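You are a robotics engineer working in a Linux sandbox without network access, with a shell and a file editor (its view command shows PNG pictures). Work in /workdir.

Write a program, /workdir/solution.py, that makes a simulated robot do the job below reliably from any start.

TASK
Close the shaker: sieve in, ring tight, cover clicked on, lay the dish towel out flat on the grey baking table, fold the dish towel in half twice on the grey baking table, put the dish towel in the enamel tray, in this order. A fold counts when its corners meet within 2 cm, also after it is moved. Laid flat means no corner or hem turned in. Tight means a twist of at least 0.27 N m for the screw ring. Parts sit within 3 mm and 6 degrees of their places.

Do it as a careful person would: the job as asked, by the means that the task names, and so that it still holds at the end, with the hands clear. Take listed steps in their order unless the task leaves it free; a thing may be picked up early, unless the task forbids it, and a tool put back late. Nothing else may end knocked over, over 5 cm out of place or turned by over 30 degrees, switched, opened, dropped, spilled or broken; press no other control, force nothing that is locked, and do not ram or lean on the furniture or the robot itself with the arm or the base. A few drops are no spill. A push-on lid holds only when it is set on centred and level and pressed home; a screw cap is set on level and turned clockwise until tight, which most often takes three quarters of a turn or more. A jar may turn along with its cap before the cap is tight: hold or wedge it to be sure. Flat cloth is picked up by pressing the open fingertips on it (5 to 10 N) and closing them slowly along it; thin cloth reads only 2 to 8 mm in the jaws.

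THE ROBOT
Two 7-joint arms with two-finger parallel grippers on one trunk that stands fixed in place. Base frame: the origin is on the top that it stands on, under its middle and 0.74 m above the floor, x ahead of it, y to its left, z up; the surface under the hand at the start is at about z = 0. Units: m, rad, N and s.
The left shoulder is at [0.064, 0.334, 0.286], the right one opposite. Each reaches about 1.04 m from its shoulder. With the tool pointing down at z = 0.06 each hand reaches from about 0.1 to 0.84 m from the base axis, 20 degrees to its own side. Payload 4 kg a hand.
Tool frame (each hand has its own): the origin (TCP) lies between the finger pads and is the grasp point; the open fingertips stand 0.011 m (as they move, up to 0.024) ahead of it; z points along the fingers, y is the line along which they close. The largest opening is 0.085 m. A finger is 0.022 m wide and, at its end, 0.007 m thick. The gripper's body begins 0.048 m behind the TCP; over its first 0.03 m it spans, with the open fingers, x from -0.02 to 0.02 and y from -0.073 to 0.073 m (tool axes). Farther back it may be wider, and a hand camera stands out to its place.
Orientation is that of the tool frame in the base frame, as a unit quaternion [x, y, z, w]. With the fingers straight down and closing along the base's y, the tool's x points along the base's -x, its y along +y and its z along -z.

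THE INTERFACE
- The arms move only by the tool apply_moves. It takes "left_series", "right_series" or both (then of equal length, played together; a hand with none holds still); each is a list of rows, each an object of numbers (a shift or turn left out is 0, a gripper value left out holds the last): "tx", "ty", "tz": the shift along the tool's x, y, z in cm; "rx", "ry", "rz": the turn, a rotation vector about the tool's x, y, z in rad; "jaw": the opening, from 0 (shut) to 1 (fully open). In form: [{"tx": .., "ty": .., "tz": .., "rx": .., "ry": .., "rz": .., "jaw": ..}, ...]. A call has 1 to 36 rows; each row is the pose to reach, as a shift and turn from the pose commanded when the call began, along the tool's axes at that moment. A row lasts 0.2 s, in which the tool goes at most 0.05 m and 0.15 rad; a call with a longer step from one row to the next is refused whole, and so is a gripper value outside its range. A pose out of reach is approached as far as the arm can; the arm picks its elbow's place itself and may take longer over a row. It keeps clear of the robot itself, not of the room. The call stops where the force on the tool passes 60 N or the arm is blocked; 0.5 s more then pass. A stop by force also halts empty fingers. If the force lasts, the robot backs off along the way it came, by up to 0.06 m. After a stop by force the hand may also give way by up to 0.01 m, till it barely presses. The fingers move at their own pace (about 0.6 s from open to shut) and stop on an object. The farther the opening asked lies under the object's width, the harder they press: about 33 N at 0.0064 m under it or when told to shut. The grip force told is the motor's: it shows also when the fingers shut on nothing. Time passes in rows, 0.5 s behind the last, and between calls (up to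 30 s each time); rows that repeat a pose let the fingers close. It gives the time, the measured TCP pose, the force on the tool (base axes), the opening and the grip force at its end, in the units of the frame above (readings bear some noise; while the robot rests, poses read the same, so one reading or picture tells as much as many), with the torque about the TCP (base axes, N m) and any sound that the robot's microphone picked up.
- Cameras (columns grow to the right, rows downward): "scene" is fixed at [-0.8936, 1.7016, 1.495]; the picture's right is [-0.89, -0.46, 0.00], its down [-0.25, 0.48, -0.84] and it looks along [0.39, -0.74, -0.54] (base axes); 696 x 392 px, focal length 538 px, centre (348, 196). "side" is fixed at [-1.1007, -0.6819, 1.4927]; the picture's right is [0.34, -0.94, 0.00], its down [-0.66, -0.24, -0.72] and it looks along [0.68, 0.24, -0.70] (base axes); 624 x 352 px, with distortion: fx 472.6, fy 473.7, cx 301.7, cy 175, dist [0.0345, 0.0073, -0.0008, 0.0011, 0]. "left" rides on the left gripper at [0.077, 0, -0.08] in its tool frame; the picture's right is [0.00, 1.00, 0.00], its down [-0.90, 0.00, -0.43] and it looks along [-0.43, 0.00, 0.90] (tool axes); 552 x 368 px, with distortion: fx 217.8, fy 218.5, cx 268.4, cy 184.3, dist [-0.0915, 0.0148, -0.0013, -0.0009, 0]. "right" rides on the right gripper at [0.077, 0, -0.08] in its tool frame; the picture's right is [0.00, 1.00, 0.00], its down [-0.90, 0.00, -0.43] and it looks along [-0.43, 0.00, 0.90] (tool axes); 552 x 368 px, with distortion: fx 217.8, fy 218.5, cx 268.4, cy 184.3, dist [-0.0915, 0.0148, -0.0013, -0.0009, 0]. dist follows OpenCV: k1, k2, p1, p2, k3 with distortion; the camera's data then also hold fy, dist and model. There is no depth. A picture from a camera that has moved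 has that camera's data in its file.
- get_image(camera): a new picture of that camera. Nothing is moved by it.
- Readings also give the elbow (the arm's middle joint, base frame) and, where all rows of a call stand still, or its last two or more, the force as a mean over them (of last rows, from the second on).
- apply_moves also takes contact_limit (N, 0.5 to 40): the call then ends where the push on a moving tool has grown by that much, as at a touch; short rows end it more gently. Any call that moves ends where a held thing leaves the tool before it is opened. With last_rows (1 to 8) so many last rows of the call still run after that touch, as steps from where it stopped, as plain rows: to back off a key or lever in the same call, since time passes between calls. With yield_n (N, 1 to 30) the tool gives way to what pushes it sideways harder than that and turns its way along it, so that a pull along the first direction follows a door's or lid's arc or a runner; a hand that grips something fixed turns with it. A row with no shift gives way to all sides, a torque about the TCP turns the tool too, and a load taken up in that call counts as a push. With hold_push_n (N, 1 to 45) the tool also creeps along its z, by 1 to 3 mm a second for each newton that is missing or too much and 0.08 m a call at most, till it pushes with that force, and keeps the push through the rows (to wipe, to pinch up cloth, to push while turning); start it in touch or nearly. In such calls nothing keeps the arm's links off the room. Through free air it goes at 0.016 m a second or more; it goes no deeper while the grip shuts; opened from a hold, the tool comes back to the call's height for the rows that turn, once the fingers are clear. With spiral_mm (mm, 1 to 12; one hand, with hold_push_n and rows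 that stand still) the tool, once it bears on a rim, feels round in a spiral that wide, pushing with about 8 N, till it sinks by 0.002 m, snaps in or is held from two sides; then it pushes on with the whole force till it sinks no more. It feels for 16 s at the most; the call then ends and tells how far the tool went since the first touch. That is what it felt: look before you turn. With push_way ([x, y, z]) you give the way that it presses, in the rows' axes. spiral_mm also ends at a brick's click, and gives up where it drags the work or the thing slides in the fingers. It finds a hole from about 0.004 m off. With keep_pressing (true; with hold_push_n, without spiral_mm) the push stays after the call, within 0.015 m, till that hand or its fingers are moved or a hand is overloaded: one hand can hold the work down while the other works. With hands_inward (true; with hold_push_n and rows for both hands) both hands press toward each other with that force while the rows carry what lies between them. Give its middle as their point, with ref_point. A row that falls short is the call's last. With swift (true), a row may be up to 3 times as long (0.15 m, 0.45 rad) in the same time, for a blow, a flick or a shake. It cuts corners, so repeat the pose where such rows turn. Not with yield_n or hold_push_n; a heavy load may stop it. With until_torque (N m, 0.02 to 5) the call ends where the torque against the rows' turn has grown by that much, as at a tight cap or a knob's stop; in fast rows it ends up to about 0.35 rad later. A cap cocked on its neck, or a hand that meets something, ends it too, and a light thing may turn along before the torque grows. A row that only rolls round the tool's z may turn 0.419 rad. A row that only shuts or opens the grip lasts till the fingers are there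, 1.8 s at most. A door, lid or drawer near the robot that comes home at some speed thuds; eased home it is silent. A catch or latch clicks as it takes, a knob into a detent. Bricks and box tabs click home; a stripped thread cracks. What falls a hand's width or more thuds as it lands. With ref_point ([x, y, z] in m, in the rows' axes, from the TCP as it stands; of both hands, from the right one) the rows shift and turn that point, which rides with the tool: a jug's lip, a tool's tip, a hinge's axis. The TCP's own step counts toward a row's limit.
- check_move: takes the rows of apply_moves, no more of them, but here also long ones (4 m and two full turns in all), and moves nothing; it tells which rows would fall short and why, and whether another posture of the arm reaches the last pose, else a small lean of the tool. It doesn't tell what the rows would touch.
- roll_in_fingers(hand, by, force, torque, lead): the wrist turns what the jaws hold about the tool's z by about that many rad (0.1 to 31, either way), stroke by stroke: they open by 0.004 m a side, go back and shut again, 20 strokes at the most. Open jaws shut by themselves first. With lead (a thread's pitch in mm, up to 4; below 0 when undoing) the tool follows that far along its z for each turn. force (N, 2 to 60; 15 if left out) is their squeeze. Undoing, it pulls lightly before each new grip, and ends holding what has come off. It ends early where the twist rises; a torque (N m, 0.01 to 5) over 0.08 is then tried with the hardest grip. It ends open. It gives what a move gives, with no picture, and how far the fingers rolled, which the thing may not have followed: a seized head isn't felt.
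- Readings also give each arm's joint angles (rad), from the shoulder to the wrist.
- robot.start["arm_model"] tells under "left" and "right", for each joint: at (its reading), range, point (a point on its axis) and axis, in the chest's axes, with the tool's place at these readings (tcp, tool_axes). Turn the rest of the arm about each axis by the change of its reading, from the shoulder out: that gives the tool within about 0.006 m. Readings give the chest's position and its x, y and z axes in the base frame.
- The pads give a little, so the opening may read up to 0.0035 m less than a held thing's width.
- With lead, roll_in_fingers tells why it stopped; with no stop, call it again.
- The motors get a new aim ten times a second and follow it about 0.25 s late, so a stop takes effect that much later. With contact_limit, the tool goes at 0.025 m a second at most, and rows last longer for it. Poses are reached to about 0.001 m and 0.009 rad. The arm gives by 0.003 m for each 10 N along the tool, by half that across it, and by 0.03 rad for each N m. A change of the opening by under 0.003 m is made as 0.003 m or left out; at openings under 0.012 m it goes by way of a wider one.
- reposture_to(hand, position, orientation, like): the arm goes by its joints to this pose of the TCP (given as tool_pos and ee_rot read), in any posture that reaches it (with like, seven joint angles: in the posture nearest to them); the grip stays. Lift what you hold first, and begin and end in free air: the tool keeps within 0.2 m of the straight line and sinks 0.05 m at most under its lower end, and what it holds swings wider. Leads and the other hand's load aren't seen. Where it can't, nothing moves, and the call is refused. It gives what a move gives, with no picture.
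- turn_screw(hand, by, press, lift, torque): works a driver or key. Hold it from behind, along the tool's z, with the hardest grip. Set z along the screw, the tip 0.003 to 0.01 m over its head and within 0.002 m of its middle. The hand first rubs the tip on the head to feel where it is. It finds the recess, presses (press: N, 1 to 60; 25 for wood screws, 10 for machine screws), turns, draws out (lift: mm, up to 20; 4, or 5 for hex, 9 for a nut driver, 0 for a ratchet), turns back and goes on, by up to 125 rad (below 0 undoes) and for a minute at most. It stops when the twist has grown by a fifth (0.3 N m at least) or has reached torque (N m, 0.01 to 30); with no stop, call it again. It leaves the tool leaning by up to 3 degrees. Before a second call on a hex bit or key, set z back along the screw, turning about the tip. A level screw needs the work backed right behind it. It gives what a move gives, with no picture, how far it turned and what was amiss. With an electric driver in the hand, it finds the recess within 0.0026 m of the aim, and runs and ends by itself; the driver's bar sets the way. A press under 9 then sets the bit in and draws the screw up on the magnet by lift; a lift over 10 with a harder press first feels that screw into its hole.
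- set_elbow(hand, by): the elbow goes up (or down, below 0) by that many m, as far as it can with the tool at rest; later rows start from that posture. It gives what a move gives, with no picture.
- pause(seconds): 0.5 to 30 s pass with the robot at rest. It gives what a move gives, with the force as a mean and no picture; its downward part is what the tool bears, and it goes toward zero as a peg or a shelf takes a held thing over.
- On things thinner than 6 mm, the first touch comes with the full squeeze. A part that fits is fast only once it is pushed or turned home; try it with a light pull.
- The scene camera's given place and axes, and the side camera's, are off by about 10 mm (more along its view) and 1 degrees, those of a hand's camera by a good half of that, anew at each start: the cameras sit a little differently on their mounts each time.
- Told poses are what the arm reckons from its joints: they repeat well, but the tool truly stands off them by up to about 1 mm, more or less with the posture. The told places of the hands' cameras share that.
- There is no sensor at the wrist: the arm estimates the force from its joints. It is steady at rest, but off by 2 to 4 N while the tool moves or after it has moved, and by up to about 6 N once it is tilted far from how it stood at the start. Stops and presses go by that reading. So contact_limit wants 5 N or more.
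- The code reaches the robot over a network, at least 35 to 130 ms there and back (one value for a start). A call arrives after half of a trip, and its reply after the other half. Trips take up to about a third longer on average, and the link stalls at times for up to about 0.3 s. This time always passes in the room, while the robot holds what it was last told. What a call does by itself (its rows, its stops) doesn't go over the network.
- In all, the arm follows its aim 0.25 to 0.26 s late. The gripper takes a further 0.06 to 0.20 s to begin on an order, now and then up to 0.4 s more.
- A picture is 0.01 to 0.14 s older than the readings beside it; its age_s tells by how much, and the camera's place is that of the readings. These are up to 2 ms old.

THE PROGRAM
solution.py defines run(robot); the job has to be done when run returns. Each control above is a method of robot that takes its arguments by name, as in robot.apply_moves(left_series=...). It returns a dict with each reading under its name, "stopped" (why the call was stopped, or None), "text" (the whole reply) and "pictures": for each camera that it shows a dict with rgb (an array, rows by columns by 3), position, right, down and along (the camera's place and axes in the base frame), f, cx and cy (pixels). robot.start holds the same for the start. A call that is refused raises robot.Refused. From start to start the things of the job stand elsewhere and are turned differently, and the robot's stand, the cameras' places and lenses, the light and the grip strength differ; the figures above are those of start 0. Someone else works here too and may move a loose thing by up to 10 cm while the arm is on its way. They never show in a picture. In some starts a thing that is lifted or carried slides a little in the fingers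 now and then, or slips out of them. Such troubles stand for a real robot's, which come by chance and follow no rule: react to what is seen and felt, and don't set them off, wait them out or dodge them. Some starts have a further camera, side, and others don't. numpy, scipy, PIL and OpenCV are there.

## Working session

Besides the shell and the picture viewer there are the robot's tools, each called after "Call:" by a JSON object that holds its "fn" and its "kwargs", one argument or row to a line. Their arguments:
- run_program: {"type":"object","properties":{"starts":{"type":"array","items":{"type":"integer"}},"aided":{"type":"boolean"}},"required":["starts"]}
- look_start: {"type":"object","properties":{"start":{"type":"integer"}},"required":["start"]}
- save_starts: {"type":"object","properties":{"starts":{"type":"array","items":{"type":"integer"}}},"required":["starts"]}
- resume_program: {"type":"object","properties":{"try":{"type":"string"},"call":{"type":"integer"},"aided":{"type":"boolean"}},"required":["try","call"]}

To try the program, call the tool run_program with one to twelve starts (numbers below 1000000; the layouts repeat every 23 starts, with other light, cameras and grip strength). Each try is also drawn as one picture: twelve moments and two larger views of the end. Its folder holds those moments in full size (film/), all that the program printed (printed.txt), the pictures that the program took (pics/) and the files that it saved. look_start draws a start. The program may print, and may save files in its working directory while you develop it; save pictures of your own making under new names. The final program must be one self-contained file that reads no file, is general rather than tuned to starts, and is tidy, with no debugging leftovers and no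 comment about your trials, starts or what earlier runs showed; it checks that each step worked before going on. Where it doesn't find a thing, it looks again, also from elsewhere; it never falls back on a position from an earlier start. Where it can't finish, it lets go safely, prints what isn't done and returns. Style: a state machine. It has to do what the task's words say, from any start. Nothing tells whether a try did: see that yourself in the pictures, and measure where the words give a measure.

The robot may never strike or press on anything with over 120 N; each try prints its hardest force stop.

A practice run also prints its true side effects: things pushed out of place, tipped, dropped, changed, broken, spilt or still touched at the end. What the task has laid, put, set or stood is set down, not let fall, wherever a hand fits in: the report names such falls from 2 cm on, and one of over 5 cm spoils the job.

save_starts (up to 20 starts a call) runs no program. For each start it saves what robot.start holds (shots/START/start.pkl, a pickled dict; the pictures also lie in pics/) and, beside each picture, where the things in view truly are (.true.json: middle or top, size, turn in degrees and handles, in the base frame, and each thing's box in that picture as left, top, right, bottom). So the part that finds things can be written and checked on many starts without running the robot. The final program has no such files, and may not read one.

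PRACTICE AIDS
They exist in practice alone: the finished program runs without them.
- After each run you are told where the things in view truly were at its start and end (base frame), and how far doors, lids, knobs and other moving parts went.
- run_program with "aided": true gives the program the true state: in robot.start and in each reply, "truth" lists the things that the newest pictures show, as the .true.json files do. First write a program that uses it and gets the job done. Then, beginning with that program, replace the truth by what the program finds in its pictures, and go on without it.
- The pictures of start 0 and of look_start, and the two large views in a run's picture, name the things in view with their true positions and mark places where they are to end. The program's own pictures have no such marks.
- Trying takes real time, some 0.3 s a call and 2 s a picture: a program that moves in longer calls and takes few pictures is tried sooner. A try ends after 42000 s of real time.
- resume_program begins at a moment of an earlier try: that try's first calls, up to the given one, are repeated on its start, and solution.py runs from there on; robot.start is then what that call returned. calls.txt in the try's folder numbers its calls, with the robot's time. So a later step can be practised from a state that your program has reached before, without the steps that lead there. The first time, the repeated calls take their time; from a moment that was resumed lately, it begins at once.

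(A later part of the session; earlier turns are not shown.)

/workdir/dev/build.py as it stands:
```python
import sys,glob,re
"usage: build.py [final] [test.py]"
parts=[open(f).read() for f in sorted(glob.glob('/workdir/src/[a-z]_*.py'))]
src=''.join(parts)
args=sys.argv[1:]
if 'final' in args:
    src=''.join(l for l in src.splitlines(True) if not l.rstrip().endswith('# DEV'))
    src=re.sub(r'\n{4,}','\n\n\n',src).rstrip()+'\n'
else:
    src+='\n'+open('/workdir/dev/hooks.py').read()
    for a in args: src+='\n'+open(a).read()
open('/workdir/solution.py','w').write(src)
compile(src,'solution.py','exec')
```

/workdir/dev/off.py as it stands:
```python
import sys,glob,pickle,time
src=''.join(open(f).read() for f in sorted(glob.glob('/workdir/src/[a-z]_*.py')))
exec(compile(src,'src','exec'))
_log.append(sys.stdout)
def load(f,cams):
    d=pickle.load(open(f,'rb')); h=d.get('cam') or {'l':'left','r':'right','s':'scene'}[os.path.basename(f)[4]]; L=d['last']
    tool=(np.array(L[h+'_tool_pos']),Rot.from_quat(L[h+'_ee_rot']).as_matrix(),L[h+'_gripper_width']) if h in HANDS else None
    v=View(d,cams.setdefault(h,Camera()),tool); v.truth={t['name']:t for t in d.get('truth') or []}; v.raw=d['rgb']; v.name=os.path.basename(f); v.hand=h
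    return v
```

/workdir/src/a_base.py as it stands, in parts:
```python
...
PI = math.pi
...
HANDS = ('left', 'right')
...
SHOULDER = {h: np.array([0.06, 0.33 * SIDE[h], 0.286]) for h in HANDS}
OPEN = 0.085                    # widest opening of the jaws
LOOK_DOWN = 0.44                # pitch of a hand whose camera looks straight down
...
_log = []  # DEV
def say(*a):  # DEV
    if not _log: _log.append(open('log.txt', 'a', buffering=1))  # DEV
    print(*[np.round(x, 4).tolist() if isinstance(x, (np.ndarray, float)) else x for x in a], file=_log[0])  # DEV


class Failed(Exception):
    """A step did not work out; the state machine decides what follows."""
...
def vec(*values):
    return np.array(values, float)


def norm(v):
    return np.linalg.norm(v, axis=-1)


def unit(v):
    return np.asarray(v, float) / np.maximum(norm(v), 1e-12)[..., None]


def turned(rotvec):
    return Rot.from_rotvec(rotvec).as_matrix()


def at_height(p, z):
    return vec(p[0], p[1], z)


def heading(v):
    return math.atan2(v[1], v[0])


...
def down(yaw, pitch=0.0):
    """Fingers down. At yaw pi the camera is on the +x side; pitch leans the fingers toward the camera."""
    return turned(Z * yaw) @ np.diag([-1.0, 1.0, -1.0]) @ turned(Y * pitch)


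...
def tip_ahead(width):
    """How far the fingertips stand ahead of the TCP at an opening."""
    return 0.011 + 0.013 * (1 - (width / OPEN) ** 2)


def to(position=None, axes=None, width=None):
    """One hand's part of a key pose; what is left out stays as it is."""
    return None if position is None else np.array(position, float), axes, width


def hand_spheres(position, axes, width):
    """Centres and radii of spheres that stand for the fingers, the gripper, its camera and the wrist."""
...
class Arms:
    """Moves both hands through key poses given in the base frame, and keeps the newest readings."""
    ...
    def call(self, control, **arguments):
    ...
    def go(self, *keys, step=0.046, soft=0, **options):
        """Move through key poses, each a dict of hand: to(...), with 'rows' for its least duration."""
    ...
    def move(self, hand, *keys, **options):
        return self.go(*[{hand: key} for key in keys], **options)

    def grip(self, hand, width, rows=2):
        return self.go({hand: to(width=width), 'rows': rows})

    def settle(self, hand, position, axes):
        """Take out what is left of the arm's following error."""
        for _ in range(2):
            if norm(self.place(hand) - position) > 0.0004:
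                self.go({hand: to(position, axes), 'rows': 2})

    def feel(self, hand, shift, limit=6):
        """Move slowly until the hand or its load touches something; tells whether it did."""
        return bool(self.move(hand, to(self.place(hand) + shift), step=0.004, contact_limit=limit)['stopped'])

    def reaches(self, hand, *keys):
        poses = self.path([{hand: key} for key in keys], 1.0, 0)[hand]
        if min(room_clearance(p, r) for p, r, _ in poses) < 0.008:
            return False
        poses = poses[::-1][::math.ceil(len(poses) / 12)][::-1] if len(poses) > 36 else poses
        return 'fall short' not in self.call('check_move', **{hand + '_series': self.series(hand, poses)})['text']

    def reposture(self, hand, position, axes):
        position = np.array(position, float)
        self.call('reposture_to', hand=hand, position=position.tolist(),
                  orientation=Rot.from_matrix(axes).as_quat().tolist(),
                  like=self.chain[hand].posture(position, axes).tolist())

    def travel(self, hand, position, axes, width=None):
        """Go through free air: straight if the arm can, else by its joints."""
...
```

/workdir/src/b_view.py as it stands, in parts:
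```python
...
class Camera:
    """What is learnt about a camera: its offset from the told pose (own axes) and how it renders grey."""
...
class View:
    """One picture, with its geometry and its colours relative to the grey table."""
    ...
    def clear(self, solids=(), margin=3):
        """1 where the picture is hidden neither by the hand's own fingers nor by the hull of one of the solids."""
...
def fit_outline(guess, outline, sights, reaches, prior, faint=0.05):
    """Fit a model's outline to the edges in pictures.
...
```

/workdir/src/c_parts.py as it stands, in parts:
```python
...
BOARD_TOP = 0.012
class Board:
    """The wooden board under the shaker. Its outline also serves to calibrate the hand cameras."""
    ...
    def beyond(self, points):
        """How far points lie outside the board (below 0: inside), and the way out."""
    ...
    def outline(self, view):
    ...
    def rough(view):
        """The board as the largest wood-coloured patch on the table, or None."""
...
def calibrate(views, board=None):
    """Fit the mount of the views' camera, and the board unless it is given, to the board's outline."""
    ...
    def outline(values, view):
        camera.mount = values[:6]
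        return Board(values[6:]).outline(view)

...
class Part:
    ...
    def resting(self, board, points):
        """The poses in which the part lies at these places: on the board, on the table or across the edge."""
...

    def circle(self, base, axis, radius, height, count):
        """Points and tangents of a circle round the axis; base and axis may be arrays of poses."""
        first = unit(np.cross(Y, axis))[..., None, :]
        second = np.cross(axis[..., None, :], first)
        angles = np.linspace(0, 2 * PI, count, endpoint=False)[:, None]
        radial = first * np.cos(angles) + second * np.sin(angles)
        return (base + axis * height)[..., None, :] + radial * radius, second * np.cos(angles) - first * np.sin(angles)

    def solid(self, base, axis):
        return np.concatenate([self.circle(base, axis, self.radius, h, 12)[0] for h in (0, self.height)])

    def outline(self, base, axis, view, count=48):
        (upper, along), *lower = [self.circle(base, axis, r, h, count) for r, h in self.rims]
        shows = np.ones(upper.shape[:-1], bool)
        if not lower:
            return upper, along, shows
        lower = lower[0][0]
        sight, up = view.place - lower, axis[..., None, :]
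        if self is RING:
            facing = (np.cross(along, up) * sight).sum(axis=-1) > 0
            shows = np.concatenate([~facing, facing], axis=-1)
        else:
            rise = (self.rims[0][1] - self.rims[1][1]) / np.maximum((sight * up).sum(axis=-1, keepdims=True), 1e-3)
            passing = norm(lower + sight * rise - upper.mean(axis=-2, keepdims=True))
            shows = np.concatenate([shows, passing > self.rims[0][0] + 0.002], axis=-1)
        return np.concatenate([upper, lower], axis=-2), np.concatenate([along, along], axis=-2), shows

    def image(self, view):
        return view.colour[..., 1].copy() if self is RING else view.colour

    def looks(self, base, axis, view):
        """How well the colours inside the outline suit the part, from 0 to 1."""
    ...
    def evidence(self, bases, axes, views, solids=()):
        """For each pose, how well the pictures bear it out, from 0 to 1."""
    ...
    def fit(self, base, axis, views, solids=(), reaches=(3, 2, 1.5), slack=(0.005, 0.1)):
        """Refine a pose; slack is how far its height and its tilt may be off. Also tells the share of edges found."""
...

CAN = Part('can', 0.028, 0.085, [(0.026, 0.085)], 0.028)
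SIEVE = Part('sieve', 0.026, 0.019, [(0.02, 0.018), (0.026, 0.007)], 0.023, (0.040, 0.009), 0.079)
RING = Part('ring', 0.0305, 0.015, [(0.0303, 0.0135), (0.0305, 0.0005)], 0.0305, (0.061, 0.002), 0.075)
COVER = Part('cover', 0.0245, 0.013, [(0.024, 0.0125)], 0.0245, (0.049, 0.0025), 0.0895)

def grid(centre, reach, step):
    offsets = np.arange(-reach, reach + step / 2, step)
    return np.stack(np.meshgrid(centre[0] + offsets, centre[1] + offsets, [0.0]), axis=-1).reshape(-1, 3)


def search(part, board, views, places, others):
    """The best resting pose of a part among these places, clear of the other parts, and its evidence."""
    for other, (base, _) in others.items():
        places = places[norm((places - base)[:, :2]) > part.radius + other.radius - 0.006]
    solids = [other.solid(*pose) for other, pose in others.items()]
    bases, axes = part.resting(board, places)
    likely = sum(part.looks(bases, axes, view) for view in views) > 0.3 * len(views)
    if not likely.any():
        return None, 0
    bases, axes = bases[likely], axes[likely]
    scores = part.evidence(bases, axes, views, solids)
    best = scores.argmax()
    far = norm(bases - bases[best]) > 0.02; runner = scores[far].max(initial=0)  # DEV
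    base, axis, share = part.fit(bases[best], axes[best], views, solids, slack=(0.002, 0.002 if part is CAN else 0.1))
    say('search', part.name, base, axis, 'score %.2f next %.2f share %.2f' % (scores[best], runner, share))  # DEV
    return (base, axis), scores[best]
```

View /workdir/v/m.png

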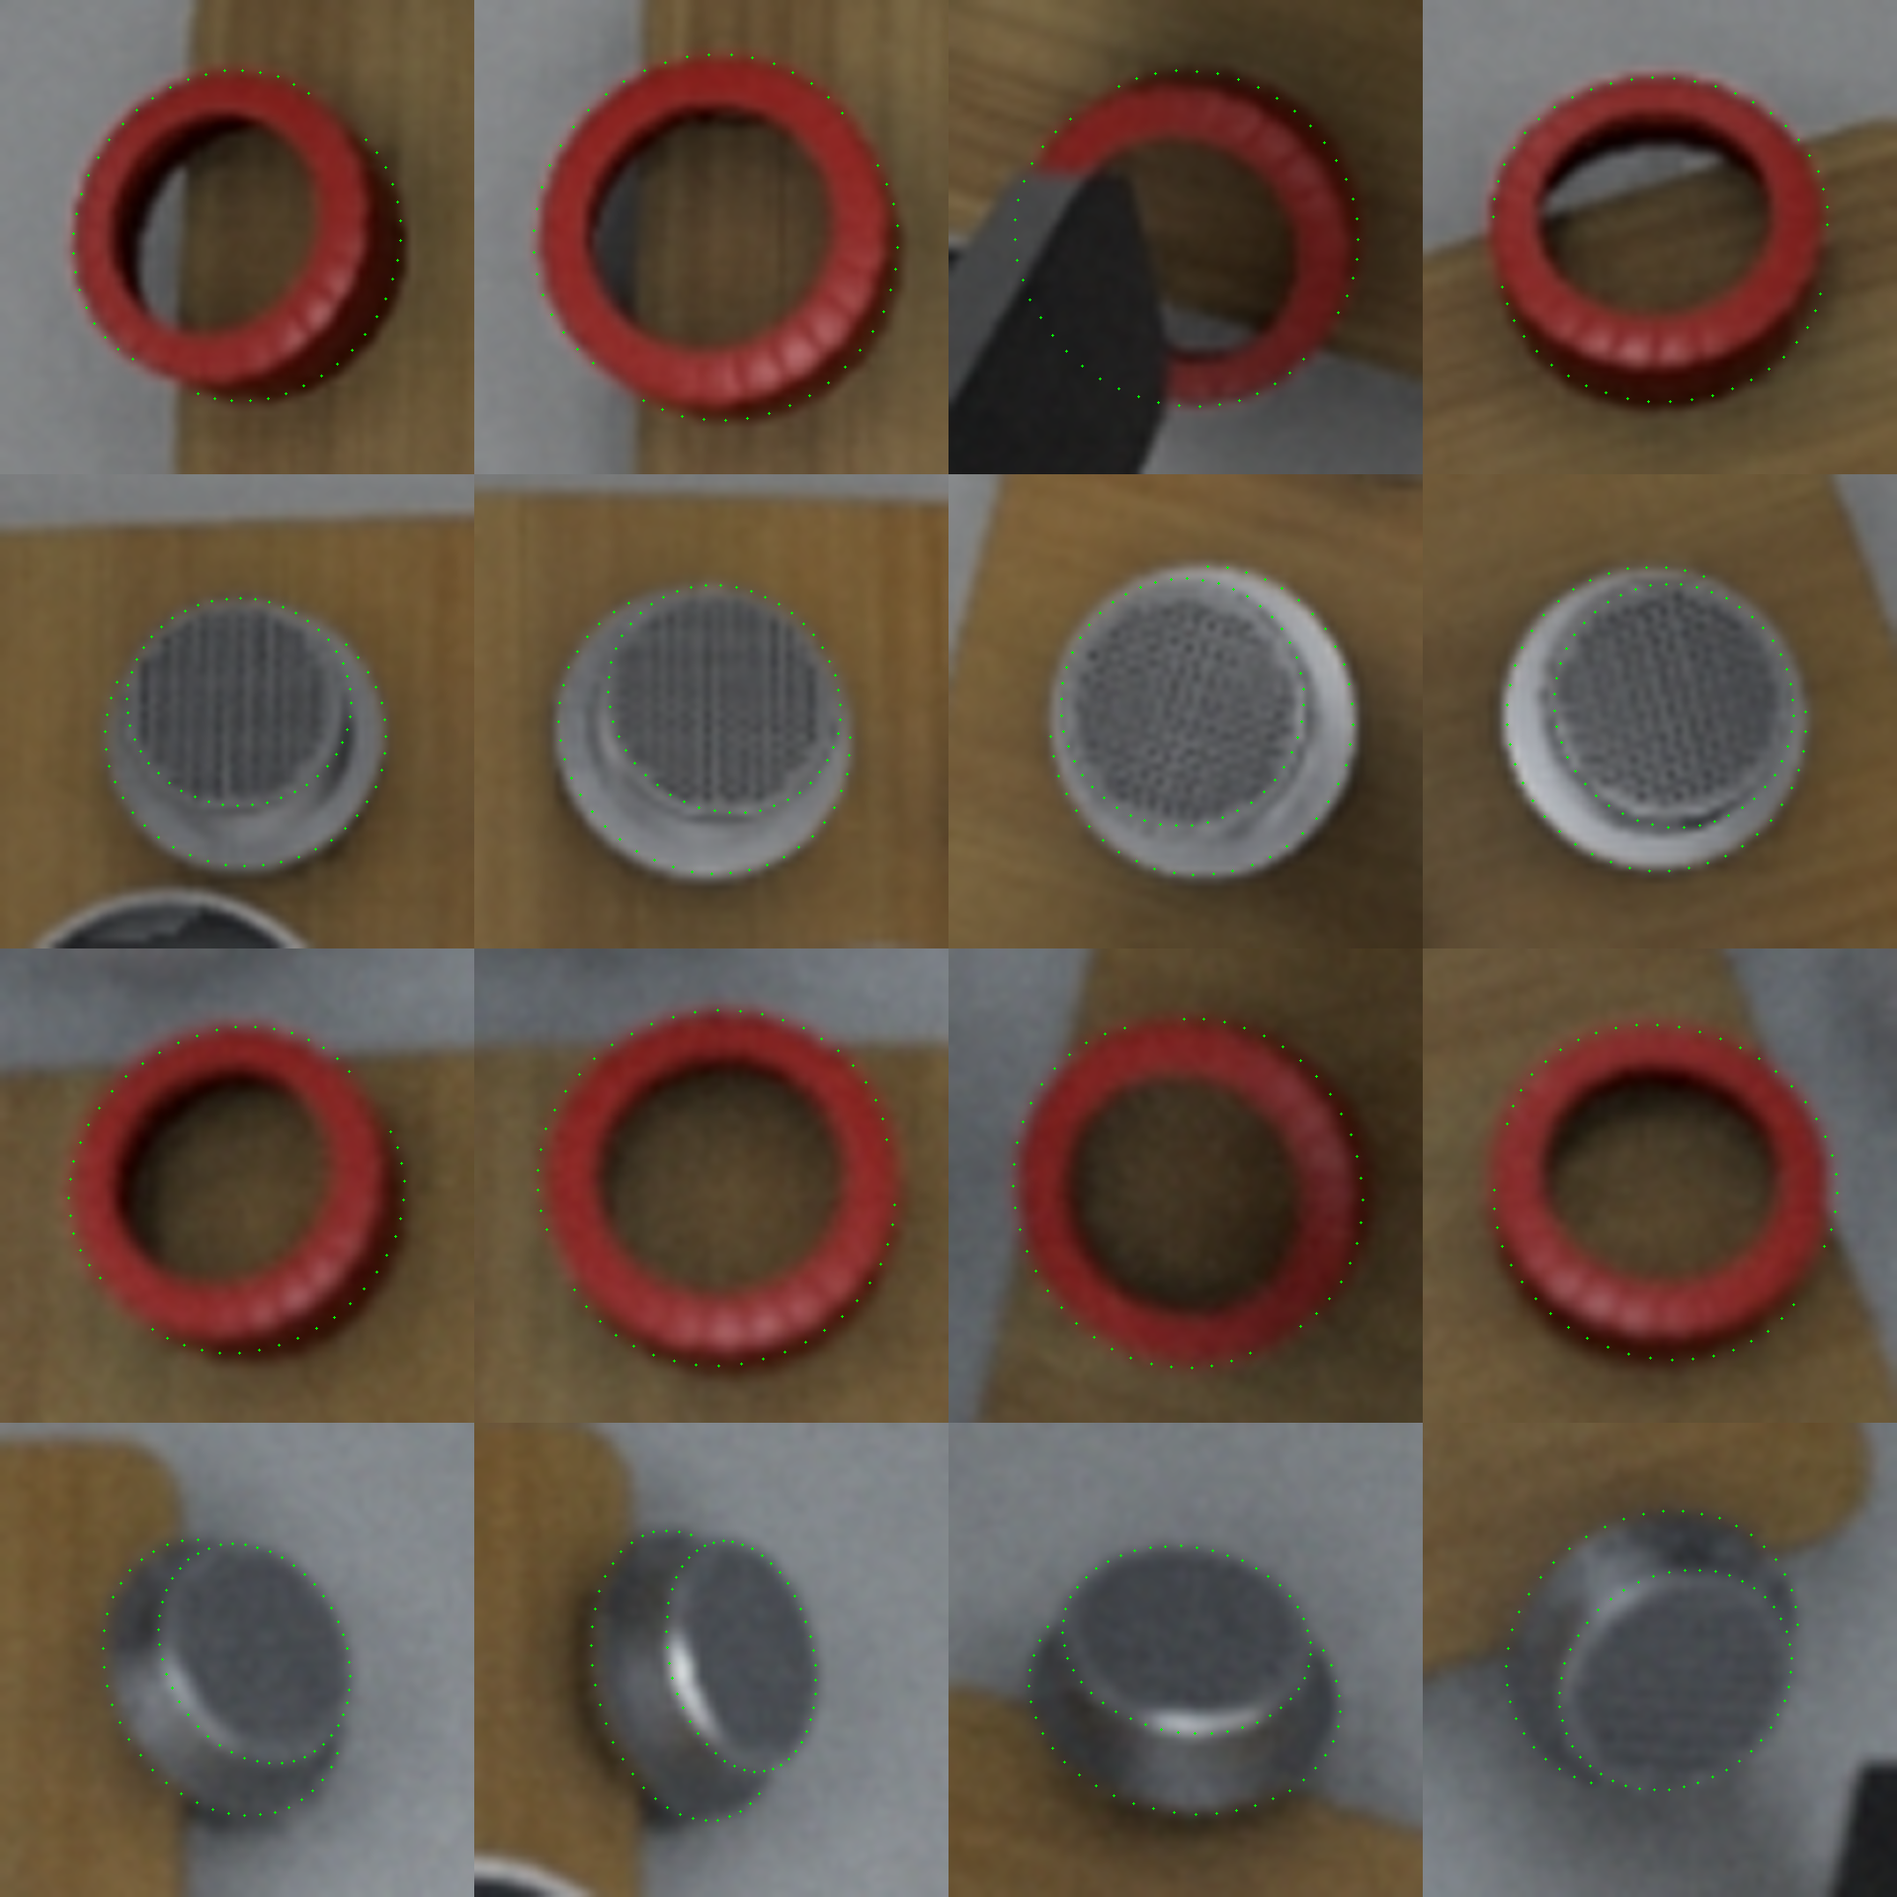

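```bash
cd /workdir; python3 - <<'E'
s=open('src/c_parts.py').read()
i=s.index("    def outline(self, base, axis, view, count=48):"); j=s.index("    def image(self, view):")
s=s[:i]+'''    def outline(self, base, axis, view, count=48):
        """The part's rim; of two rims, what lies outside the other as the view sees it."""
        circles = [self.circle(base, axis, radius, height, count) for radius, height in self.rims]
        shows = [np.ones(points.shape[:-1], bool) for points, _ in circles]
        for own, other in ((0, 1), (1, 0)) if len(circles) == 2 else ():
            points, (radius, height) = circles[own][0], self.rims[other]
            sight = view.place - points
            rise = (height - self.rims[own][1]) / np.maximum((sight * axis[..., None, :]).sum(axis=-1), 1e-3)
            shows[own] = norm(points + sight * rise[..., None] - (base + axis * height)[..., None, :]) > radius + 0.0005
        return (*(np.concatenate(both, axis=-2) for both in zip(*circles)), np.concatenate(shows, axis=-1))

'''+s[j:]
s=s.replace("[(0.0303, 0.0135), (0.0305, 0.0005)]","[(0.0303, 0.0125)]")
s=s.replace("slack=(0.002, 0.002 if part is CAN else 0.1))","slack=part.slack(board, bases[best]))")
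s=s.replace("    def circle(self,",'''    def slack(self, board, base):
        """How far the height and the tilt of a resting part may differ from what its place suggests."""
        on_edge = -0.007 < board.beyond(base)[0] < self.foot + 0.005 and self is not CAN
        return (0.004, 0.15) if on_edge else (0.001, 0.003)

    def circle(self,''')
open('src/c_parts.py','w').write(s)
E
cat > dev/t_const.py <<'E'
exec(open('/workdir/dev/off.py').read())
_log[0]=open('/dev/null','w')
out={}
for d in sorted(glob.glob('/workdir/runs/028_*')):
    cams={}; V=[load(f,cams) for f in sorted(glob.glob(d+'/p*.pkl'))]
    R=V[2:6]; board=calibrate(R); found={}
    for part in (CAN,RING,COVER,SIEVE):
        pose,sc=search(part,board,R,grid(board.centre,0.21,0.003),found); 
        solids=[o.solid(*p) for o,p in found.items()]; found[part]=pose
        if pose[1][2]<0.99: continue
        old=list(part.rims)
        def ol(v,view):
            part.rims=old[:-1]+[(v[2],v[3])]; return part.outline(vec(v[0],v[1],0.012),Z,view)
        v,sh=fit_outline([*pose[0][:2],*old[-1]],ol,[(w,part.image(w),w.clear(solids)) for w in R],(2,1.5,1.5),lambda v:[0])
        part.rims=old; out.setdefault(part.name,[]).append(np.round([v[2]*1000,v[3]*1000,sh],2).tolist())
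for k,v in out.items(): print(k,v)
cams={}; V=[load(f,cams) for f in sorted(glob.glob('/workdir/runs/025_start0/p*r*.pkl')+glob.glob('/workdir/runs/026_start0/p*r*.pkl'))]
V=[v for v in V if v.hand=='right']; _log[0]=sys.stdout
board=calibrate([V[0],V[1],V[4],V[7],V[8],V[15]])
for v in V:
    for part,n in {CAN:'shaker can',SIEVE:'sieve top',RING:'screw ring',COVER:'dust cover'}.items():
        c=np.array(v.truth[n]['centre']) if n in v.truth else None
        if c is None or norm(c-v.tool[0])>0.075: continue
        b,a,sh=part.fit(c-Z*part.height/2,Z,[v],slack=(0.005,0.003))
        print(v.name,part.name,np.round((b+a*part.height/2-c)*1000,1),round(sh,2),'tool',np.round(v.tool[1].T@(b-v.tool[0])*1000,1))
E
python3 dev/t_const.py
```

```text
can [[26.35, 85.09, 1.0], [26.52, 85.04, 1.0], [25.97, 83.21, 0.74], [26.29, 85.26, 0.99], [26.48, 86.01, 1.0], [26.25, 85.52, 1.0], [26.29, 84.96, 1.0], [26.51, 85.46, 1.0]]
cover [[24.09, 11.9, 1.0], [24.1, 11.45, 1.0], [23.98, 11.88, 1.0], [24.13, 12.22, 1.0]]
sieve [[25.87, 7.47, 0.91], [26.07, 7.08, 1.0], [25.92, 7.78, 1.0], [25.84, 7.56, 0.82]]
ring [[30.16, 14.06, 0.99], [30.35, 13.86, 0.99], [30.13, 13.93, 0.98], [30.28, 13.39, 0.99]]
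calibrate [0.0017, -0.0047, -0.0016, -0.0015, 0.0011, 0.0116, 0.1351, 0.1598, -0.0022, 0.1197, 0.0997] 0.8806
p007rdown.pkl sieve [ 0.9 -0.8 -0.7] 1.0 tool [-10.6   0.6  30.2]
p009rheld.pkl sieve [ 0.8 -1.  -0.4] 0.92 tool [-10.8   0.6  30.9]
p011rup.pkl sieve [ 0.4 -1.3 -3.3] 0.86 tool [-12.2   0.4  33.6]
p014rhover.pkl sieve [ 0.5 -0.6 -0.9] 0.81 tool [-11.3   0.7  31.4]
p017rtouch.pkl can [0.7 0.1 0.6] 0.92 tool [-44.3   0.4 101.2]
p017rtouch.pkl sieve [-0.3 -0.9 -0.2] 0.92 tool [-10.9   0.8  30.6]
p020rleft.pkl sieve [ 0.6 -0.8  0.2] 0.88 tool [-27.    0.5  66.9]
p025rdown.pkl ring [ 0.8 -0.5  0.5] 1.0 tool [-7.9  0.  19.6]
p027rheld.pkl ring [ 0.6 -0.4  0.3] 1.0 tool [-7.9  0.8 20.1]
p029rup.pkl ring [ 1.1 -0.8  1.1] 1.0 tool [-8.   0.5 20.6]
p031rhover.pkl sieve [ 0.8 -0.8  0.1] 0.56 tool [-17.5   1.1  41.8]
p031rhover.pkl ring [ 0.2 -0.7  0.9] 0.94 tool [-7.8  0.6 20. ]
p034rtouch.pkl can [ 0.8 -0.5  0. ] 0.33 tool [-40.9   0.9  92.8]
p034rtouch.pkl sieve [0.7 0.2 0.3] 0.23 tool [-6.2 -0.1 21.5]
p034rtouch.pkl ring [ 0.2 -0.6  0.9] 0.97 tool [-7.5  0.8 20.2]
p037rleft.pkl sieve [ 0.9  1.2 -0.2] 0.33 tool [-21.2  -0.7  55.6]
p037rleft.pkl ring [ 0.1 -0.9  0.9] 1.0 tool [-22.6   0.2  53.7]
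p003rhold.pkl sieve [ 2.4 -0.7  2.6] 0.48 tool [ 1.8 -0.2 66.7]
p003rhold.pkl ring [-0.1 -0.3  0.6] 0.88 tool [-0.8  0.5 68.7]
p005rlevel.pkl can [-0.4  0.5  0. ] 0.31 tool [-0.4 -0.5 97.5]
p005rlevel.pkl sieve [ 0.2 -0.8  0.2] 0.54 tool [ 0.3  0.1 18.3]
p005rlevel.pkl ring [-0.7 -0.3  0.3] 0.58 tool [-0.5  0.6 18.2]
p007rrolled.pkl can [2.4 1.3 2. ] 0.44 tool [ 2.8  0.2 92.7]
p007rrolled.pkl sieve [ 0.8 -0.7  0.5] 0.48 tool [ 0.3  1.  15.2]
p007rrolled.pkl ring [-0.4 -1.3  0.5] 0.6 tool [-1.1  1.  19.2]
p010rrolled.pkl can [-0.5  0.9 -0.3] 0.33 tool [-0.2  0.7 95. ]
p010rrolled.pkl sieve [-0.2 -0.8  0. ] 0.43 tool [-0.2  0.9 15.7]
p010rrolled.pkl ring [-0.9 -0.2  0.7] 0.5 tool [-0.8  1.4 20. ]
p016rdown.pkl cover [ 0.6 -0.  -0.7] 0.88 tool [-7.6  1.1 24. ]
p018rheld.pkl cover [ 0.2  0.1 -0.1] 0.97 tool [-7.4  0.8 23.7]
p020rup.pkl cover [ 0.6  0.1 -0.9] 0.86 tool [-7.4  0.5 25. ]
p022rhover.pkl sieve [ 0.6 -0.9 -0.2] 0.3 tool [-17.2   0.6  44.6]
p022rhover.pkl ring [-0.1 -0.1 -0. ] 0.55 tool [-19.4   0.2  47.8]
p022rhover.pkl cover [1.3 0.4 1. ] 0.91 tool [-6.8  0.9 23.9]
p025rtouch.pkl sieve [ 1.2 -0.6 -0. ] 0.24 tool [-14.2   1.5  39.4]
p025rtouch.pkl ring [-0.3 -0.7 -0.2] 0.53 tool [-17.5   0.5  43.6]
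p025rtouch.pkl cover [ 0.8 -0.   0.2] 0.85 tool [-6.9  0.8 23.9]
p028rleft.pkl sieve [-1.1 -2.6  8. ] 0.81 tool [-30.9   1.3  68.6]
p028rleft.pkl cover [ 0.2 -0.4  0.1] 1.0 tool [-23.7   1.4  60.8]
```

```bash
cd /workdir; sed -i 's/\[(0.026, 0.085)\]/[(0.0263, 0.085)]/; s/(0.026, 0.007)\]/(0.026, 0.0073)]/; s/\[(0.0303, 0.0125)\]/[(0.0302, 0.0138)]/; s/\[(0.024, 0.0125)\]/[(0.0241, 0.0122)]/' src/c_parts.py
cat >> src/b_view.py <<'E'

class Eyes:
    """Takes pictures with the hand cameras."""

    def __init__(self, arms):
        self.arms, self.cameras = arms, {h: Camera() for h in HANDS}

    def look(self, hand):
        picture = self.arms.call('get_image', camera=hand)['pictures'][hand]
        keep(self.arms, hand, picture, self.cameras[hand])  # DEV
        return View(picture, self.cameras[hand], (self.arms.place(hand), self.arms.axes(hand), self.arms.width(hand)))

    def look_from(self, hand, position, axes):
        self.arms.travel(hand, position, axes, OPEN)
        return self.look(hand)

E
cat > src/d_shaker.py <<'E'

# ---------------------------------------------------------------- closing the shaker

def upright(axis):
    """The turn that takes the vertical to this axis."""
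    return turned(unit(np.cross(Z, axis)) * math.acos(min(1.0, axis[2])))


def grip_place(part, base, axis, axes):
    """Where the TCP stands when the lowest corners of the pads are at the part's grip height."""
    width, height = part.grip
    lean = axes[:, 0] @ axis
    crossing = -np.clip(0.014 * lean, -0.007, 0.007)
    return base + axis * (height + (0.011 - abs(crossing)) * abs(lean)) - axes @ [crossing, 0, tip_ahead(width)]


class Shaker:
    """The right hand fetches the parts; the left one holds the can while they are screwed and pressed on."""

    CARRY = 0.175               # height of the TCP above everything on the board
    PLAY = 0.022                # how much wider than a part the jaws come down
    TWIST = 0.45                # N m, with a margin over what counts as tight
    LEFT_REST = vec(0.45, 0.40, 0.25), down(0.25 * PI, 0.5)

    def __init__(self, arms, eyes):
        self.arms, self.eyes = arms, eyes
        self.board, self.loose, self.fitted, self.can = None, {}, [], None

    # -- seeing

    def find_board(self):
        for spot in ((0.27, 0.0), (0.45, -0.3), (0.3, -0.6), (0.5, 0.1)):
            self.arms.reposture('right', vec(*spot, 0.23), down(heading(spot - SHOULDER['right'][:2]) + 1.15 * PI, LOOK_DOWN))
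            view = self.eyes.look('right')
            board = Board.rough(view)
            if board:
                return board, view
        raise Failed('the board with the shaker was not found')

    def prepare(self):
        """Find the board and calibrate both cameras on it, then find the parts."""
        self.arms.reposture('left', *self.LEFT_REST)
        left = [self.eyes.look('left')]
        self.board, first = self.find_board()
        views = [first] + self.views_round(((0.12, -0.02, 0.18), 1.85, 0.55), ((0, -0.1, 0.19), 1.5, LOOK_DOWN),
                                           ((-0.01, -0.04, 0.2), 1.1, 0.3))
        self.board = calibrate(views)
        self.arms.travel('right', self.board.centre + vec(0.03, -0.1, 0.2), down(1.4 * PI, LOOK_DOWN))
        for offset, yaw, pitch in (((0.2, 0.02, 0.17), 0.1, 0.6), ((0.22, -0.03, 0.12), 0, 1.2)):
            left.append(self.eyes.look_from('left', self.board.centre + offset, down(yaw * PI, pitch)))
        calibrate(left, self.board)
        self.arms.travel('left', *self.LEFT_REST)
        self.find_parts(views + [self.eyes.look('right')])

    def views_round(self, *stations):
        return [self.eyes.look_from('right', self.board.centre + offset, down(yaw * PI, pitch))
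                for offset, yaw, pitch in stations]

    def survey(self, turn=0):
        """Look over the board and its surroundings anew."""
        self.rise()
        stations = [((0.13, -0.03, 0.2), 1.5, LOOK_DOWN), ((0, -0.04, 0.2), 1.3, LOOK_DOWN), ((0.06, -0.12, 0.2), 1.5, LOOK_DOWN)]
        wider = [((0.2, 0.08, 0.22), 1.5, 0.3), ((0.2, -0.17, 0.22), 1.5, LOOK_DOWN)]
        self.find_parts(self.views_round(*(wider if turn else []), *stations), 0.21 + 0.09 * turn)

    def top(self):
        """The part whose rim shows best on top of the can."""
        return next((part for part in (COVER, RING, SIEVE) if part in self.fitted), CAN)

    def seat(self, part):
        return self.can + Z * (part.seat or 0)

    def find_parts(self, views, reach=0.21):
        places = grid(self.board.centre, reach, 0.003)
        self.can, self.loose = None, {}
        top = self.top()
        bases = CAN.resting(self.board, places)[0] + Z * (top.seat or 0)
        bases = bases[sum(top.looks(bases, Z, view) for view in views) > 0.3 * len(views)]
        scores = top.evidence(bases, np.tile(Z, (len(bases), 1)), views) if len(bases) else np.zeros(1)
        if scores.max() < 0.42:
            raise Failed('the can was not found')
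        self.can = top.fit(bases[scores.argmax()], Z, views, slack=(0.002, 0.003))[0] - Z * (top.seat or 0)
        self.can[2] = bases[scores.argmax()][2] - (top.seat or 0)
        say('can', self.can, scores.max())  # DEV
        for part in (RING, COVER, SIEVE):
            if part not in self.fitted:
                pose, score = search(part, self.board, views, places, self.others(part))
                if score > 0.42:
                    self.loose[part] = pose

    def others(self, part):
        return {CAN: (self.can, Z), **{p: pose for p, pose in self.loose.items() if p is not part}}

    def locate(self, part):
        for turn in range(2):
            if self.can is not None and part in self.loose:
                return
            try:
                self.survey(turn)
            except Failed:
                if turn:
                    raise
        if part not in self.loose:
            raise Failed(f'the {part.name} was not found')

    def sight_can(self, view, solids=()):
        """Update the can's place from a picture of its top."""
        top = self.top()
        bases = grid(self.can, 0.012, 0.001) + Z * self.seat(top)[2]
        scores = top.evidence(bases, np.tile(Z, (len(bases), 1)), [view], solids)
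        base, _, share = top.fit(bases[scores.argmax()], Z, [view], solids, (2, 1.5, 1.5), (0.001, 0.003))
        say('sight', top.name, base, 'score %.2f share %.2f' % (scores.max(), share), 'true', (thing(self.arms, 'shaker can') or {}).get('centre'))  # DEV
        if scores.max() < 0.4 or share < 0.55:
            raise Failed('the can is not where it stood')
        self.can = at_height(base, self.can[2])

    def see_can(self):
        """Look straight down on the can, and search for it if it has been moved."""
        for last in (False, True):
            try:
                if self.can is not None:
                    axes = down(1.25 * PI, LOOK_DOWN)
                    self.rise()
                    view = self.eyes.look_from('right', self.can + Z * 0.17 - unit(axes[:, 0] * [1, 1, 0]) * 0.04, axes)
                    self.sight_can(view)
                    return view
            except Failed:
                if last:
                    raise
            self.survey()

    # -- planning

    def room(self, position, axes, width, part=None):
        """Least distance of a hand from the can, the loose parts other than `part`, the board and the table."""
        centres, radii = hand_spheres(position, axes, width)
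        gaps = [centres[:, 2] + 0.008, np.hypot(np.maximum(self.board.beyond(centres)[0], 0),
                                                np.maximum(centres[:, 2] - BOARD_TOP, 0)) + 0.008]
        for other, (base, axis) in self.others(part).items():
            if other is not part:
                top = base[2] + (0.11 if other is CAN else other.height + other.radius * norm(axis[:2]))
                gaps.append(np.hypot(np.maximum(norm((centres - base)[:, :2]) - other.radius, 0),
                                     np.maximum(centres[:, 2] - top, 0)))
        return (np.min(gaps, axis=0) - radii).min()

    def plan_grip(self, part, base, axis, usual=False):
        """A way to the part: high point, hover point, grip point and the hand's axes. None if there is none."""
        plans, width = [], part.grip[0] + self.PLAY
        for yaw in np.arange(0.75, 2.3, 1 / 12) * PI:
            for pitch in (LOOK_DOWN,) if usual else (LOOK_DOWN, 0.2, 0.65, 0, 0.9):
                axes = upright(axis) @ down(yaw, pitch)
                goal = grip_place(part, base, axis, axes)
                hover = goal + axis * 0.045
                for back in (0, 0.12):
                    high = at_height(hover - axes[:, 2] * back, self.CARRY)
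                    room = min(self.room(p, axes, width, part) for p in (goal, hover, 0.7 * hover + 0.3 * high, 0.3 * hover + 0.7 * high))
                    wrist = goal - axes[:, 2] * 0.3
                    crowding = max(0, 0.2 - norm((wrist - SHOULDER['left'])[:2]))
                    cost = (abs(yaw - 1.45 * PI) * 0.3 + (pitch != LOOK_DOWN) * 0.6 + abs(axes[2, 1]) * 3
                            + max(0, 0.008 - room) * 300 + crowding * 15 + back * (1 if crowding == 0 else -1))
                    if room > 0.004:
                        plans.append((cost, high, hover, goal, axes))
        for _, high, hover, goal, axes in sorted(plans, key=lambda plan: plan[0])[:30]:
            if self.arms.reaches('right', to(high, axes, width), to(hover), to(goal)):
                say('grip plan', part.name, 'cost %.2f' % _, 'z', axes[:, 2], 'x', axes[:, 0], 'room', self.room(goal, axes, width, part))  # DEV
                return high, hover, goal, axes
        return None

    # -- handling

    def rise(self):
        place = self.arms.place('right')
        if place[2] < self.CARRY - 0.01:
            self.arms.move('right', to(at_height(place, self.CARRY)))

    def to_hub(self):
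        self.rise()
        self.arms.travel('right', self.board.centre + vec(0.05, -0.05, self.CARRY), down(1.4 * PI, LOOK_DOWN))

    def check_hold(self, part):
        if abs(self.arms.width('right') - part.grip[0]) > 0.004:
            raise Failed(f'the {part.name} is not in the jaws')

    def pick(self, part):
        """Take a part up; tells its pose in the tool's frame."""
        arms = self.arms
        self.locate(part)
        base, axis = self.loose[part]
        plan = self.plan_grip(part, base, axis)
        if plan is None:
            self.to_hub()
            plan = self.plan_grip(part, base, axis)
        if plan is None:
            del self.loose[part]
            raise Failed(f'no grip on the {part.name} is within reach')
        high, hover, goal, axes = plan
        del self.loose[part]
        arms.move('right', to(high, axes, part.grip[0] + self.PLAY), to(hover))
        view, solids = self.eyes.look('right'), [CAN.solid(self.can, Z)]
        bases = grid(base, 0.006, 0.001) + Z * base[2]
        scores = part.evidence(bases, np.tile(axis, (len(bases), 1)), [view], solids)
        base, axis, share = part.fit(bases[scores.argmax()], axis, [view], solids, (2, 1.5), (0.001, 0.01))
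        say('hover', part.name, base, 'score %.2f share %.2f' % (scores.max(), share), 'true', (thing(arms, part) or {}).get('centre'))  # DEV
        if scores.max() < 0.35 or share < 0.5:
            arms.move('right', to(high))
            raise Failed(f'the {part.name} is not where it lay')
        goal = grip_place(part, base, axis, axes)
        arms.move('right', to(goal + axis * 0.02))
        if arms.feel('right', goal - arms.place('right'), 9) and norm(arms.place('right') - goal) > 0.003:
            arms.move('right', to(hover), to(high))
            raise Failed(f'the fingers came down on the {part.name}')
        arms.go({'right': to(goal, width=part.grip[0] + 0.005)}, {'right': to(width=part.grip[0] - 0.006), 'rows': 2})
        self.check_hold(part)
        frame = arms.axes('right')
        held = frame.T @ (base - arms.place('right')) * [1, 0, 1], unit(frame.T @ axis * [1, 0, 1])
        arms.move('right', to(hover), to(high))
        self.check_hold(part)
        return held

    def put_aside(self, part, held):
        """Set a part that was taken up askew down flat on a free spot."""
        arms = self.arms
        spots = grid(self.board.centre, 0.2, 0.01)
        beyond = self.board.beyond(spots)[0]
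        spots = spots[(beyond < -0.02) | (beyond > part.radius + 0.02)]
        free = np.min([norm((spots - base)[:, :2]) - other.radius * (2 if other is CAN else 1)
                       for other, (base, _) in self.others(part).items()], axis=0)
        cost = norm(spots - self.board.centre - vec(0.04, -0.03, 0)) - 4 * np.minimum(free, 0.075) + (spots[:, 0] < 0.09)
        self.to_hub_with(held)
        pitch = math.atan2(held[1][0], -held[1][2])
        for spot in spots[np.argsort(cost)[:40:2]]:
            base = part.resting(self.board, spot)[0]
            for yaw in (1.5, 1.25, 1.75, 1.0):
                axes = down(yaw * PI, pitch)
                goal = base - axes @ held[0]
                way = to(at_height(goal, self.CARRY), axes), to(goal + Z * 0.008)
                if self.room(goal, axes, part.grip[0] + self.PLAY, part) > 0.006 and arms.reaches('right', *way):
                    arms.move('right', *way)
                    self.check_hold(part)
                    arms.feel('right', -Z * 0.014)
                    self.let_go(part)
                    self.loose[part] = base, Z
                    return
        raise Failed(f'there is no free spot for the {part.name}')

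    def to_hub_with(self, held):
        pitch = math.atan2(held[1][0], -held[1][2])
        self.arms.move('right', to(self.board.centre + vec(0.05, -0.04, self.CARRY), down(1.45 * PI, pitch)))

    def let_go(self, part):
        self.arms.go({'right': to(width=part.grip[0] + 0.014), 'rows': 3},
                     {'right': to(at_height(self.arms.place('right'), self.CARRY))})

    def fetch(self, part):
        """Take a part up in the usual grip, in which the camera looks down its axis."""
        for _ in range(3):
            self.locate(part)
            level = self.loose[part][1][2] > 0.998
            held = self.pick(part)
            if level and abs(math.atan2(held[1][0], -held[1][2]) - LOOK_DOWN) < 0.05:
                return held
            self.put_aside(part, held)
        raise Failed(f'the {part.name} could not be gripped squarely')

    def set_on(self, part, held, lands):
        """Set the held part on the can, where its underside should come to rest `lands` above the can's."""
        arms = self.arms
        for attempt in range(4):
            axes = down((1.25, 1.5, 1.1, 1.35)[attempt] * PI, LOOK_DOWN)
            ahead = unit(axes[:, 0] * [1, 1, 0])
            stand = self.can + Z * 0.112 - ahead * 0.062 - axes @ held[0]
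            arms.move('right', to(at_height(arms.place('right'), self.CARRY)), to(at_height(stand, self.CARRY), axes), to(stand), to())
            self.check_hold(part)
            view = self.eyes.look('right')
            place, frame = arms.place('right'), arms.axes('right')
            base, axis, share = part.fit(place + frame @ held[0], frame @ held[1], [view], (), (6, 3, 2, 1.5), (0.002, 0.02))
            say('held', part.name, frame.T @ (base - place), 'was', held[0], frame.T @ axis, share)  # DEV
            if share > 0.5:
                held = frame.T @ (base - place), held[1]
            self.sight_can(view, [part.solid(base, axis)])
            goal = self.can + Z * lands - axes @ held[0]
            above = at_height(goal, self.can[2] + 0.104 - (axes @ held[0])[2] - (0.012 if part is SIEVE else 0))
            arms.move('right', to(at_height(goal, stand[2])), to(above))
            arms.settle('right', above, axes)
            touched = arms.feel('right', goal - arms.place('right') - Z * 0.006)
            short = (arms.place('right') - goal)[2]
            say('set', part.name, touched, 'short', short, 'off', (arms.place('right') - goal)[:2], 'true', thing(arms, part), thing(arms, 'shaker can'))  # DEV
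            if short < 0.003:
                self.let_go(part)
                return
        raise Failed(f'the {part.name} does not go on')

    def mount(self, part, lands):
        """Fetch a part, set it on the can and see that it sits there."""
        self.set_on(part, self.fetch(part), lands)
        axes = self.arms.axes('right')
        view = self.eyes.look_from('right', self.can + Z * 0.165 - unit(axes[:, 0] * [1, 1, 0]) * 0.04, axes)
        base, axis, share = part.fit(self.can + Z * lands, Z, [view], (), (4, 2, 1.5), (0.005, 0.003))
        off = base - self.can - Z * lands
        say('sits', part.name, off, share, 'true', thing(self.arms, part), thing(self.arms, 'shaker can'))  # DEV
        if share < 0.55 or norm(off[:2]) > 0.004:
            raise Failed(f'the {part.name} does not sit on the can')
        self.fitted.append(part)

    def hold_can(self):
        """The left hand takes the can low down from the side; tells the way by which it came."""
        arms, ways = self.arms, []
        self.arms.move('right', to(at_height(arms.place('right'), self.CARRY + 0.02), down(1.1 * PI, 0.2)))
        arms.travel('left', self.can + vec(0.17, 0.03, 0.14), down(0.05 * PI, 1.1), OPEN)
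        for angle in (0, -0.15, 0.2, -0.3, 0.4, 0.7, -0.5, 1.0):
            axes, out = down(angle, 1.4), turned(Z * angle)[:, 0]
            goal = at_height(self.can + out * 0.004, 0.046)
            way = [goal + out * 0.1 + Z * 0.05, goal + out * 0.065 + Z * 0.003, goal]
            room = min(self.room(p, axes, OPEN, CAN) for p in way + [(way[1] + goal) / 2])
            ways.append((max(0, 0.012 - room), len(ways), way, axes))
        for lack, _, way, axes in sorted(ways):
            if lack < 0.009 and arms.reaches('left', *[to(p, axes) for p in way]):
                arms.move('left', *[to(p, axes) for p in way[:2]])
                if arms.feel('left', way[2] - arms.place('left'), 10) and norm(arms.place('left') - way[2]) > 0.01:
                    arms.move('left', to(way[1]), to(way[0]))
                    raise Failed('the left hand met something on its way to the can')
                arms.go({'left': to(way[2], width=0.062), 'rows': 2}, {'left': to(width=0.046), 'rows': 2})
                self.way_out = way[1::-1]
                if abs(arms.width('left') - 2 * CAN.radius) > 0.004:
                    raise Failed('the left hand missed the can')
                return
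        raise Failed('the left hand cannot reach the can')

    way_out = None

    def release_can(self):
        if self.way_out:
            self.arms.grip('left', OPEN, 3)
            self.arms.move('left', *[to(p) for p in self.way_out])
            self.way_out = None
        self.arms.travel('left', *self.LEFT_REST)

    # -- steps

    def put_sieve_in(self):
        if SIEVE not in self.fitted:
            self.mount(SIEVE, SIEVE.seat)

    def screw_ring_on(self):
        arms = self.arms
        if RING not in self.fitted:
            self.mount(RING, RING.seat + 0.0045)
        else:
            self.see_can()
        self.hold_can()
        self.sight_can(self.eyes.look('right'))
        goal = self.can + Z * (RING.seat + 0.006 + tip_ahead(RING.grip[0]))
        arms.move('right', to(goal + Z * 0.04, down(PI), 0.078), to(goal))
        arms.settle('right', goal, down(PI))
        turn = 0
        while turn < 20:
            text = arms.call('roll_in_fingers', hand='right', by=12, force=20, torque=self.TWIST, lead=3)['text']
            turn += number_after('fingers rolled:', text)
            say('true', thing(arms, RING), thing(arms, 'shaker can'))  # DEV
            if 'torque asked' in text:
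                break
        arms.go({'right': to(width=0.08)}, {'right': to(at_height(goal, self.CARRY))})
        self.eyes.look('left')  # DEV
        self.release_can()
        if 'torque asked' not in text or turn < 3:
            raise Failed('the ring did not come tight')

    def click_cover_on(self):
        arms = self.arms
        if COVER not in self.fitted:
            self.mount(COVER, COVER.seat + 0.007)
        self.hold_can()
        axes = down(1.1 * PI)
        home = self.seat(COVER) + Z * (COVER.height + tip_ahead(0.016))
        arms.move('right', to(home + Z * 0.04, axes, 0.016), to(home + Z * 0.014))
        arms.feel('right', -Z * 0.018)
        for push in (20, 36, 45):
            text = arms.call('apply_moves', right_series=[{}] * 6, hold_push_n=push)['text']
            snapped = 'snap' in text or 'click' in text
            if snapped:
                break
        short = (arms.place('right') - home)[2]
        arms.move('right', to(at_height(arms.place('right'), self.CARRY)))
        self.eyes.look('left')  # DEV
        say('pressed', snapped, short, 'true', thing(arms, COVER), thing(arms, 'shaker can'))  # DEV
        self.release_can()
        if not snapped and short > 0.0015:
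            raise Failed('the cover did not click on')


def number_after(label, text):
    return float(text.split(label)[1].split()[0]) if label in text else 0.0

E
cat > dev/hooks.py <<'E'
def keep(arms, camera, picture, cam=None):
    name='p%03d%s'%(arms.calls,camera[0])
    d=dict(picture); d['last']={k:v for k,v in arms.reading.items() if k not in('pictures','arm_model')}; d['truth']=arms.truth; d['cam']=camera
    if cam: d['mount']=cam.mount.copy(); d['grey']=cam.grey
    pickle.dump(d,open(name+'.pkl','wb'))
    say(arms.calls,'pic',name)
def thing(arms,name):
    if not isinstance(name,str): name={'can':'shaker can','sieve':'sieve top','ring':'screw ring','cover':'dust cover'}[name.name]
    t=next((t for t in arms.truth or [] if t['name']==name),None)
    return t and {k:v for k,v in t.items() if k in('centre','tilt','own_corners','lies_open','yaw')}
E
cat > dev/t.py <<'E'
def run(robot):
    import traceback
    arms=Arms(robot); s=Shaker(arms,Eyes(arms))
    try:
        s.prepare(); s.put_sieve_in(); s.screw_ring_on(); s.click_cover_on(); print('done')
    except Failed as e:
        print('FAILED',e); say(traceback.format_exc())
E
python3 dev/build.py dev/t.py
```

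```text
(no output)
```

Call:
{"fn": "run_program", "kwargs": {
  "starts": [8,16],
  "aided": true
}}

```text
start 8: the program ran to its end; ended at 50 s after 36 calls; force stops 0; side effects: shaker sieve is still touched; picture: runs/029_start8/film.png
truly, at the start (base frame, m): sieve top middle [0.006, 0.217, 0.018], turned 163.0 degrees; screw ring middle [0.096, 0.196, 0.02], turned 16.0 degrees; dust cover middle [0.118, 0.056, 0.017], turned -78.0 degrees; dish towel middle [0.173, -0.23, 0.026], its own corners [[0.254, -0.334, 0.001], [0.147, -0.233, 0.001], [0.03, -0.201, 0.027], [0.237, -0.292, 0.055]], 20% lying open; grey baking table top [0.33, -0.23, 0.0], turned 90.0 degrees; towel tray top [0.124, -0.642, 0.004], turned -79.0 degrees
truly, at the end (base frame, m): sieve top middle [0.005, 0.216, 0.018], turned 163.0 degrees; screw ring middle [0.096, 0.196, 0.02], turned 16.0 degrees; dust cover middle [0.118, 0.056, 0.017], turned -78.0 degrees; dish towel middle [0.173, -0.23, 0.026], its own corners [[0.254, -0.334, 0.001], [0.147, -0.233, 0.001], [0.03, -0.201, 0.027], [0.237, -0.292, 0.055]], 20% lying open; grey baking table top [0.33, -0.23, 0.0], turned 90.0 degrees; towel tray top [0.124, -0.642, 0.004], turned -79.0 degrees; small drying board middle [0.135, 0.16, 0.006], turned -90.0 degrees; shaker can middle [0.195, 0.125, 0.055], turned -90.0 degrees
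FAILED the sieve is not in the jaws

start 16: the program ran to its end; ended at 251 s after 135 calls; force stops 0; side effects: shaker can is still touched; picture: runs/029_start16/film.png
truly, at the start (base frame, m): sieve top middle [0.13, 0.218, 0.022], turned 110.0 degrees; screw ring middle [0.012, 0.205, 0.019], turned -106.0 degrees; dust cover middle [0.262, 0.214, 0.016], turned 15.0 degrees; dish towel middle [0.158, -0.199, 0.024], its own corners [[0.228, -0.318, 0.001], [0.122, -0.197, 0.001], [0.014, -0.17, 0.001], [0.248, -0.248, 0.044]], 18% lying open; grey baking table top [0.33, -0.23, 0.0], turned 90.0 degrees; towel tray top [0.158, -0.66, 0.004], turned -68.0 degrees; enamel tray middle [0.158, -0.66, 0.014], turned -68.0 degrees; shaker can middle [0.195, 0.125, 0.055], turned -90.0 degrees
truly, at the end (base frame, m): sieve top middle [0.193, 0.127, 0.1], turned 74.0 degrees; screw ring middle [0.193, 0.127, 0.094], turned -31.0 degrees; dust cover middle [0.193, 0.127, 0.108], turned 72.0 degrees; dish towel middle [0.158, -0.199, 0.024], its own corners [[0.228, -0.318, 0.001], [0.122, -0.197, 0.001], [0.014, -0.17, 0.001], [0.248, -0.248, 0.044]], 18% lying open; grey baking table top [0.33, -0.23, 0.0], turned 90.0 degrees; towel tray top [0.158, -0.66, 0.004], turned -68.0 degrees; shaker can middle [0.193, 0.127, 0.055], turned -95.0 degrees; small drying board middle [0.135, 0.16, 0.006], turned -90.0 degrees; pink mailer left inner wall middle [0.315, 0.014, -0.356], turned to 0.0 degrees (shut 90.0, open 0.0)
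truly, parts that move: pink mailer left inner wall turns from 90 (shut) to 0 (open) degrees: 0 at the start, 0 to 0 on the way, 0 at the end; pink mailer left outer wall turns from 90 (shut) to 0 (open) degrees: 0 at the start, 0 to 0 on the way, 0 at the end; pink mailer left front ear turns from 90 (shut) to 0 (open) degrees: -0 at the start, -0 to -0 on the way, -0 at the end
FAILED stopped in row 1 (right hand): the held thing left the tool; the commanded pose is now the measured one
```

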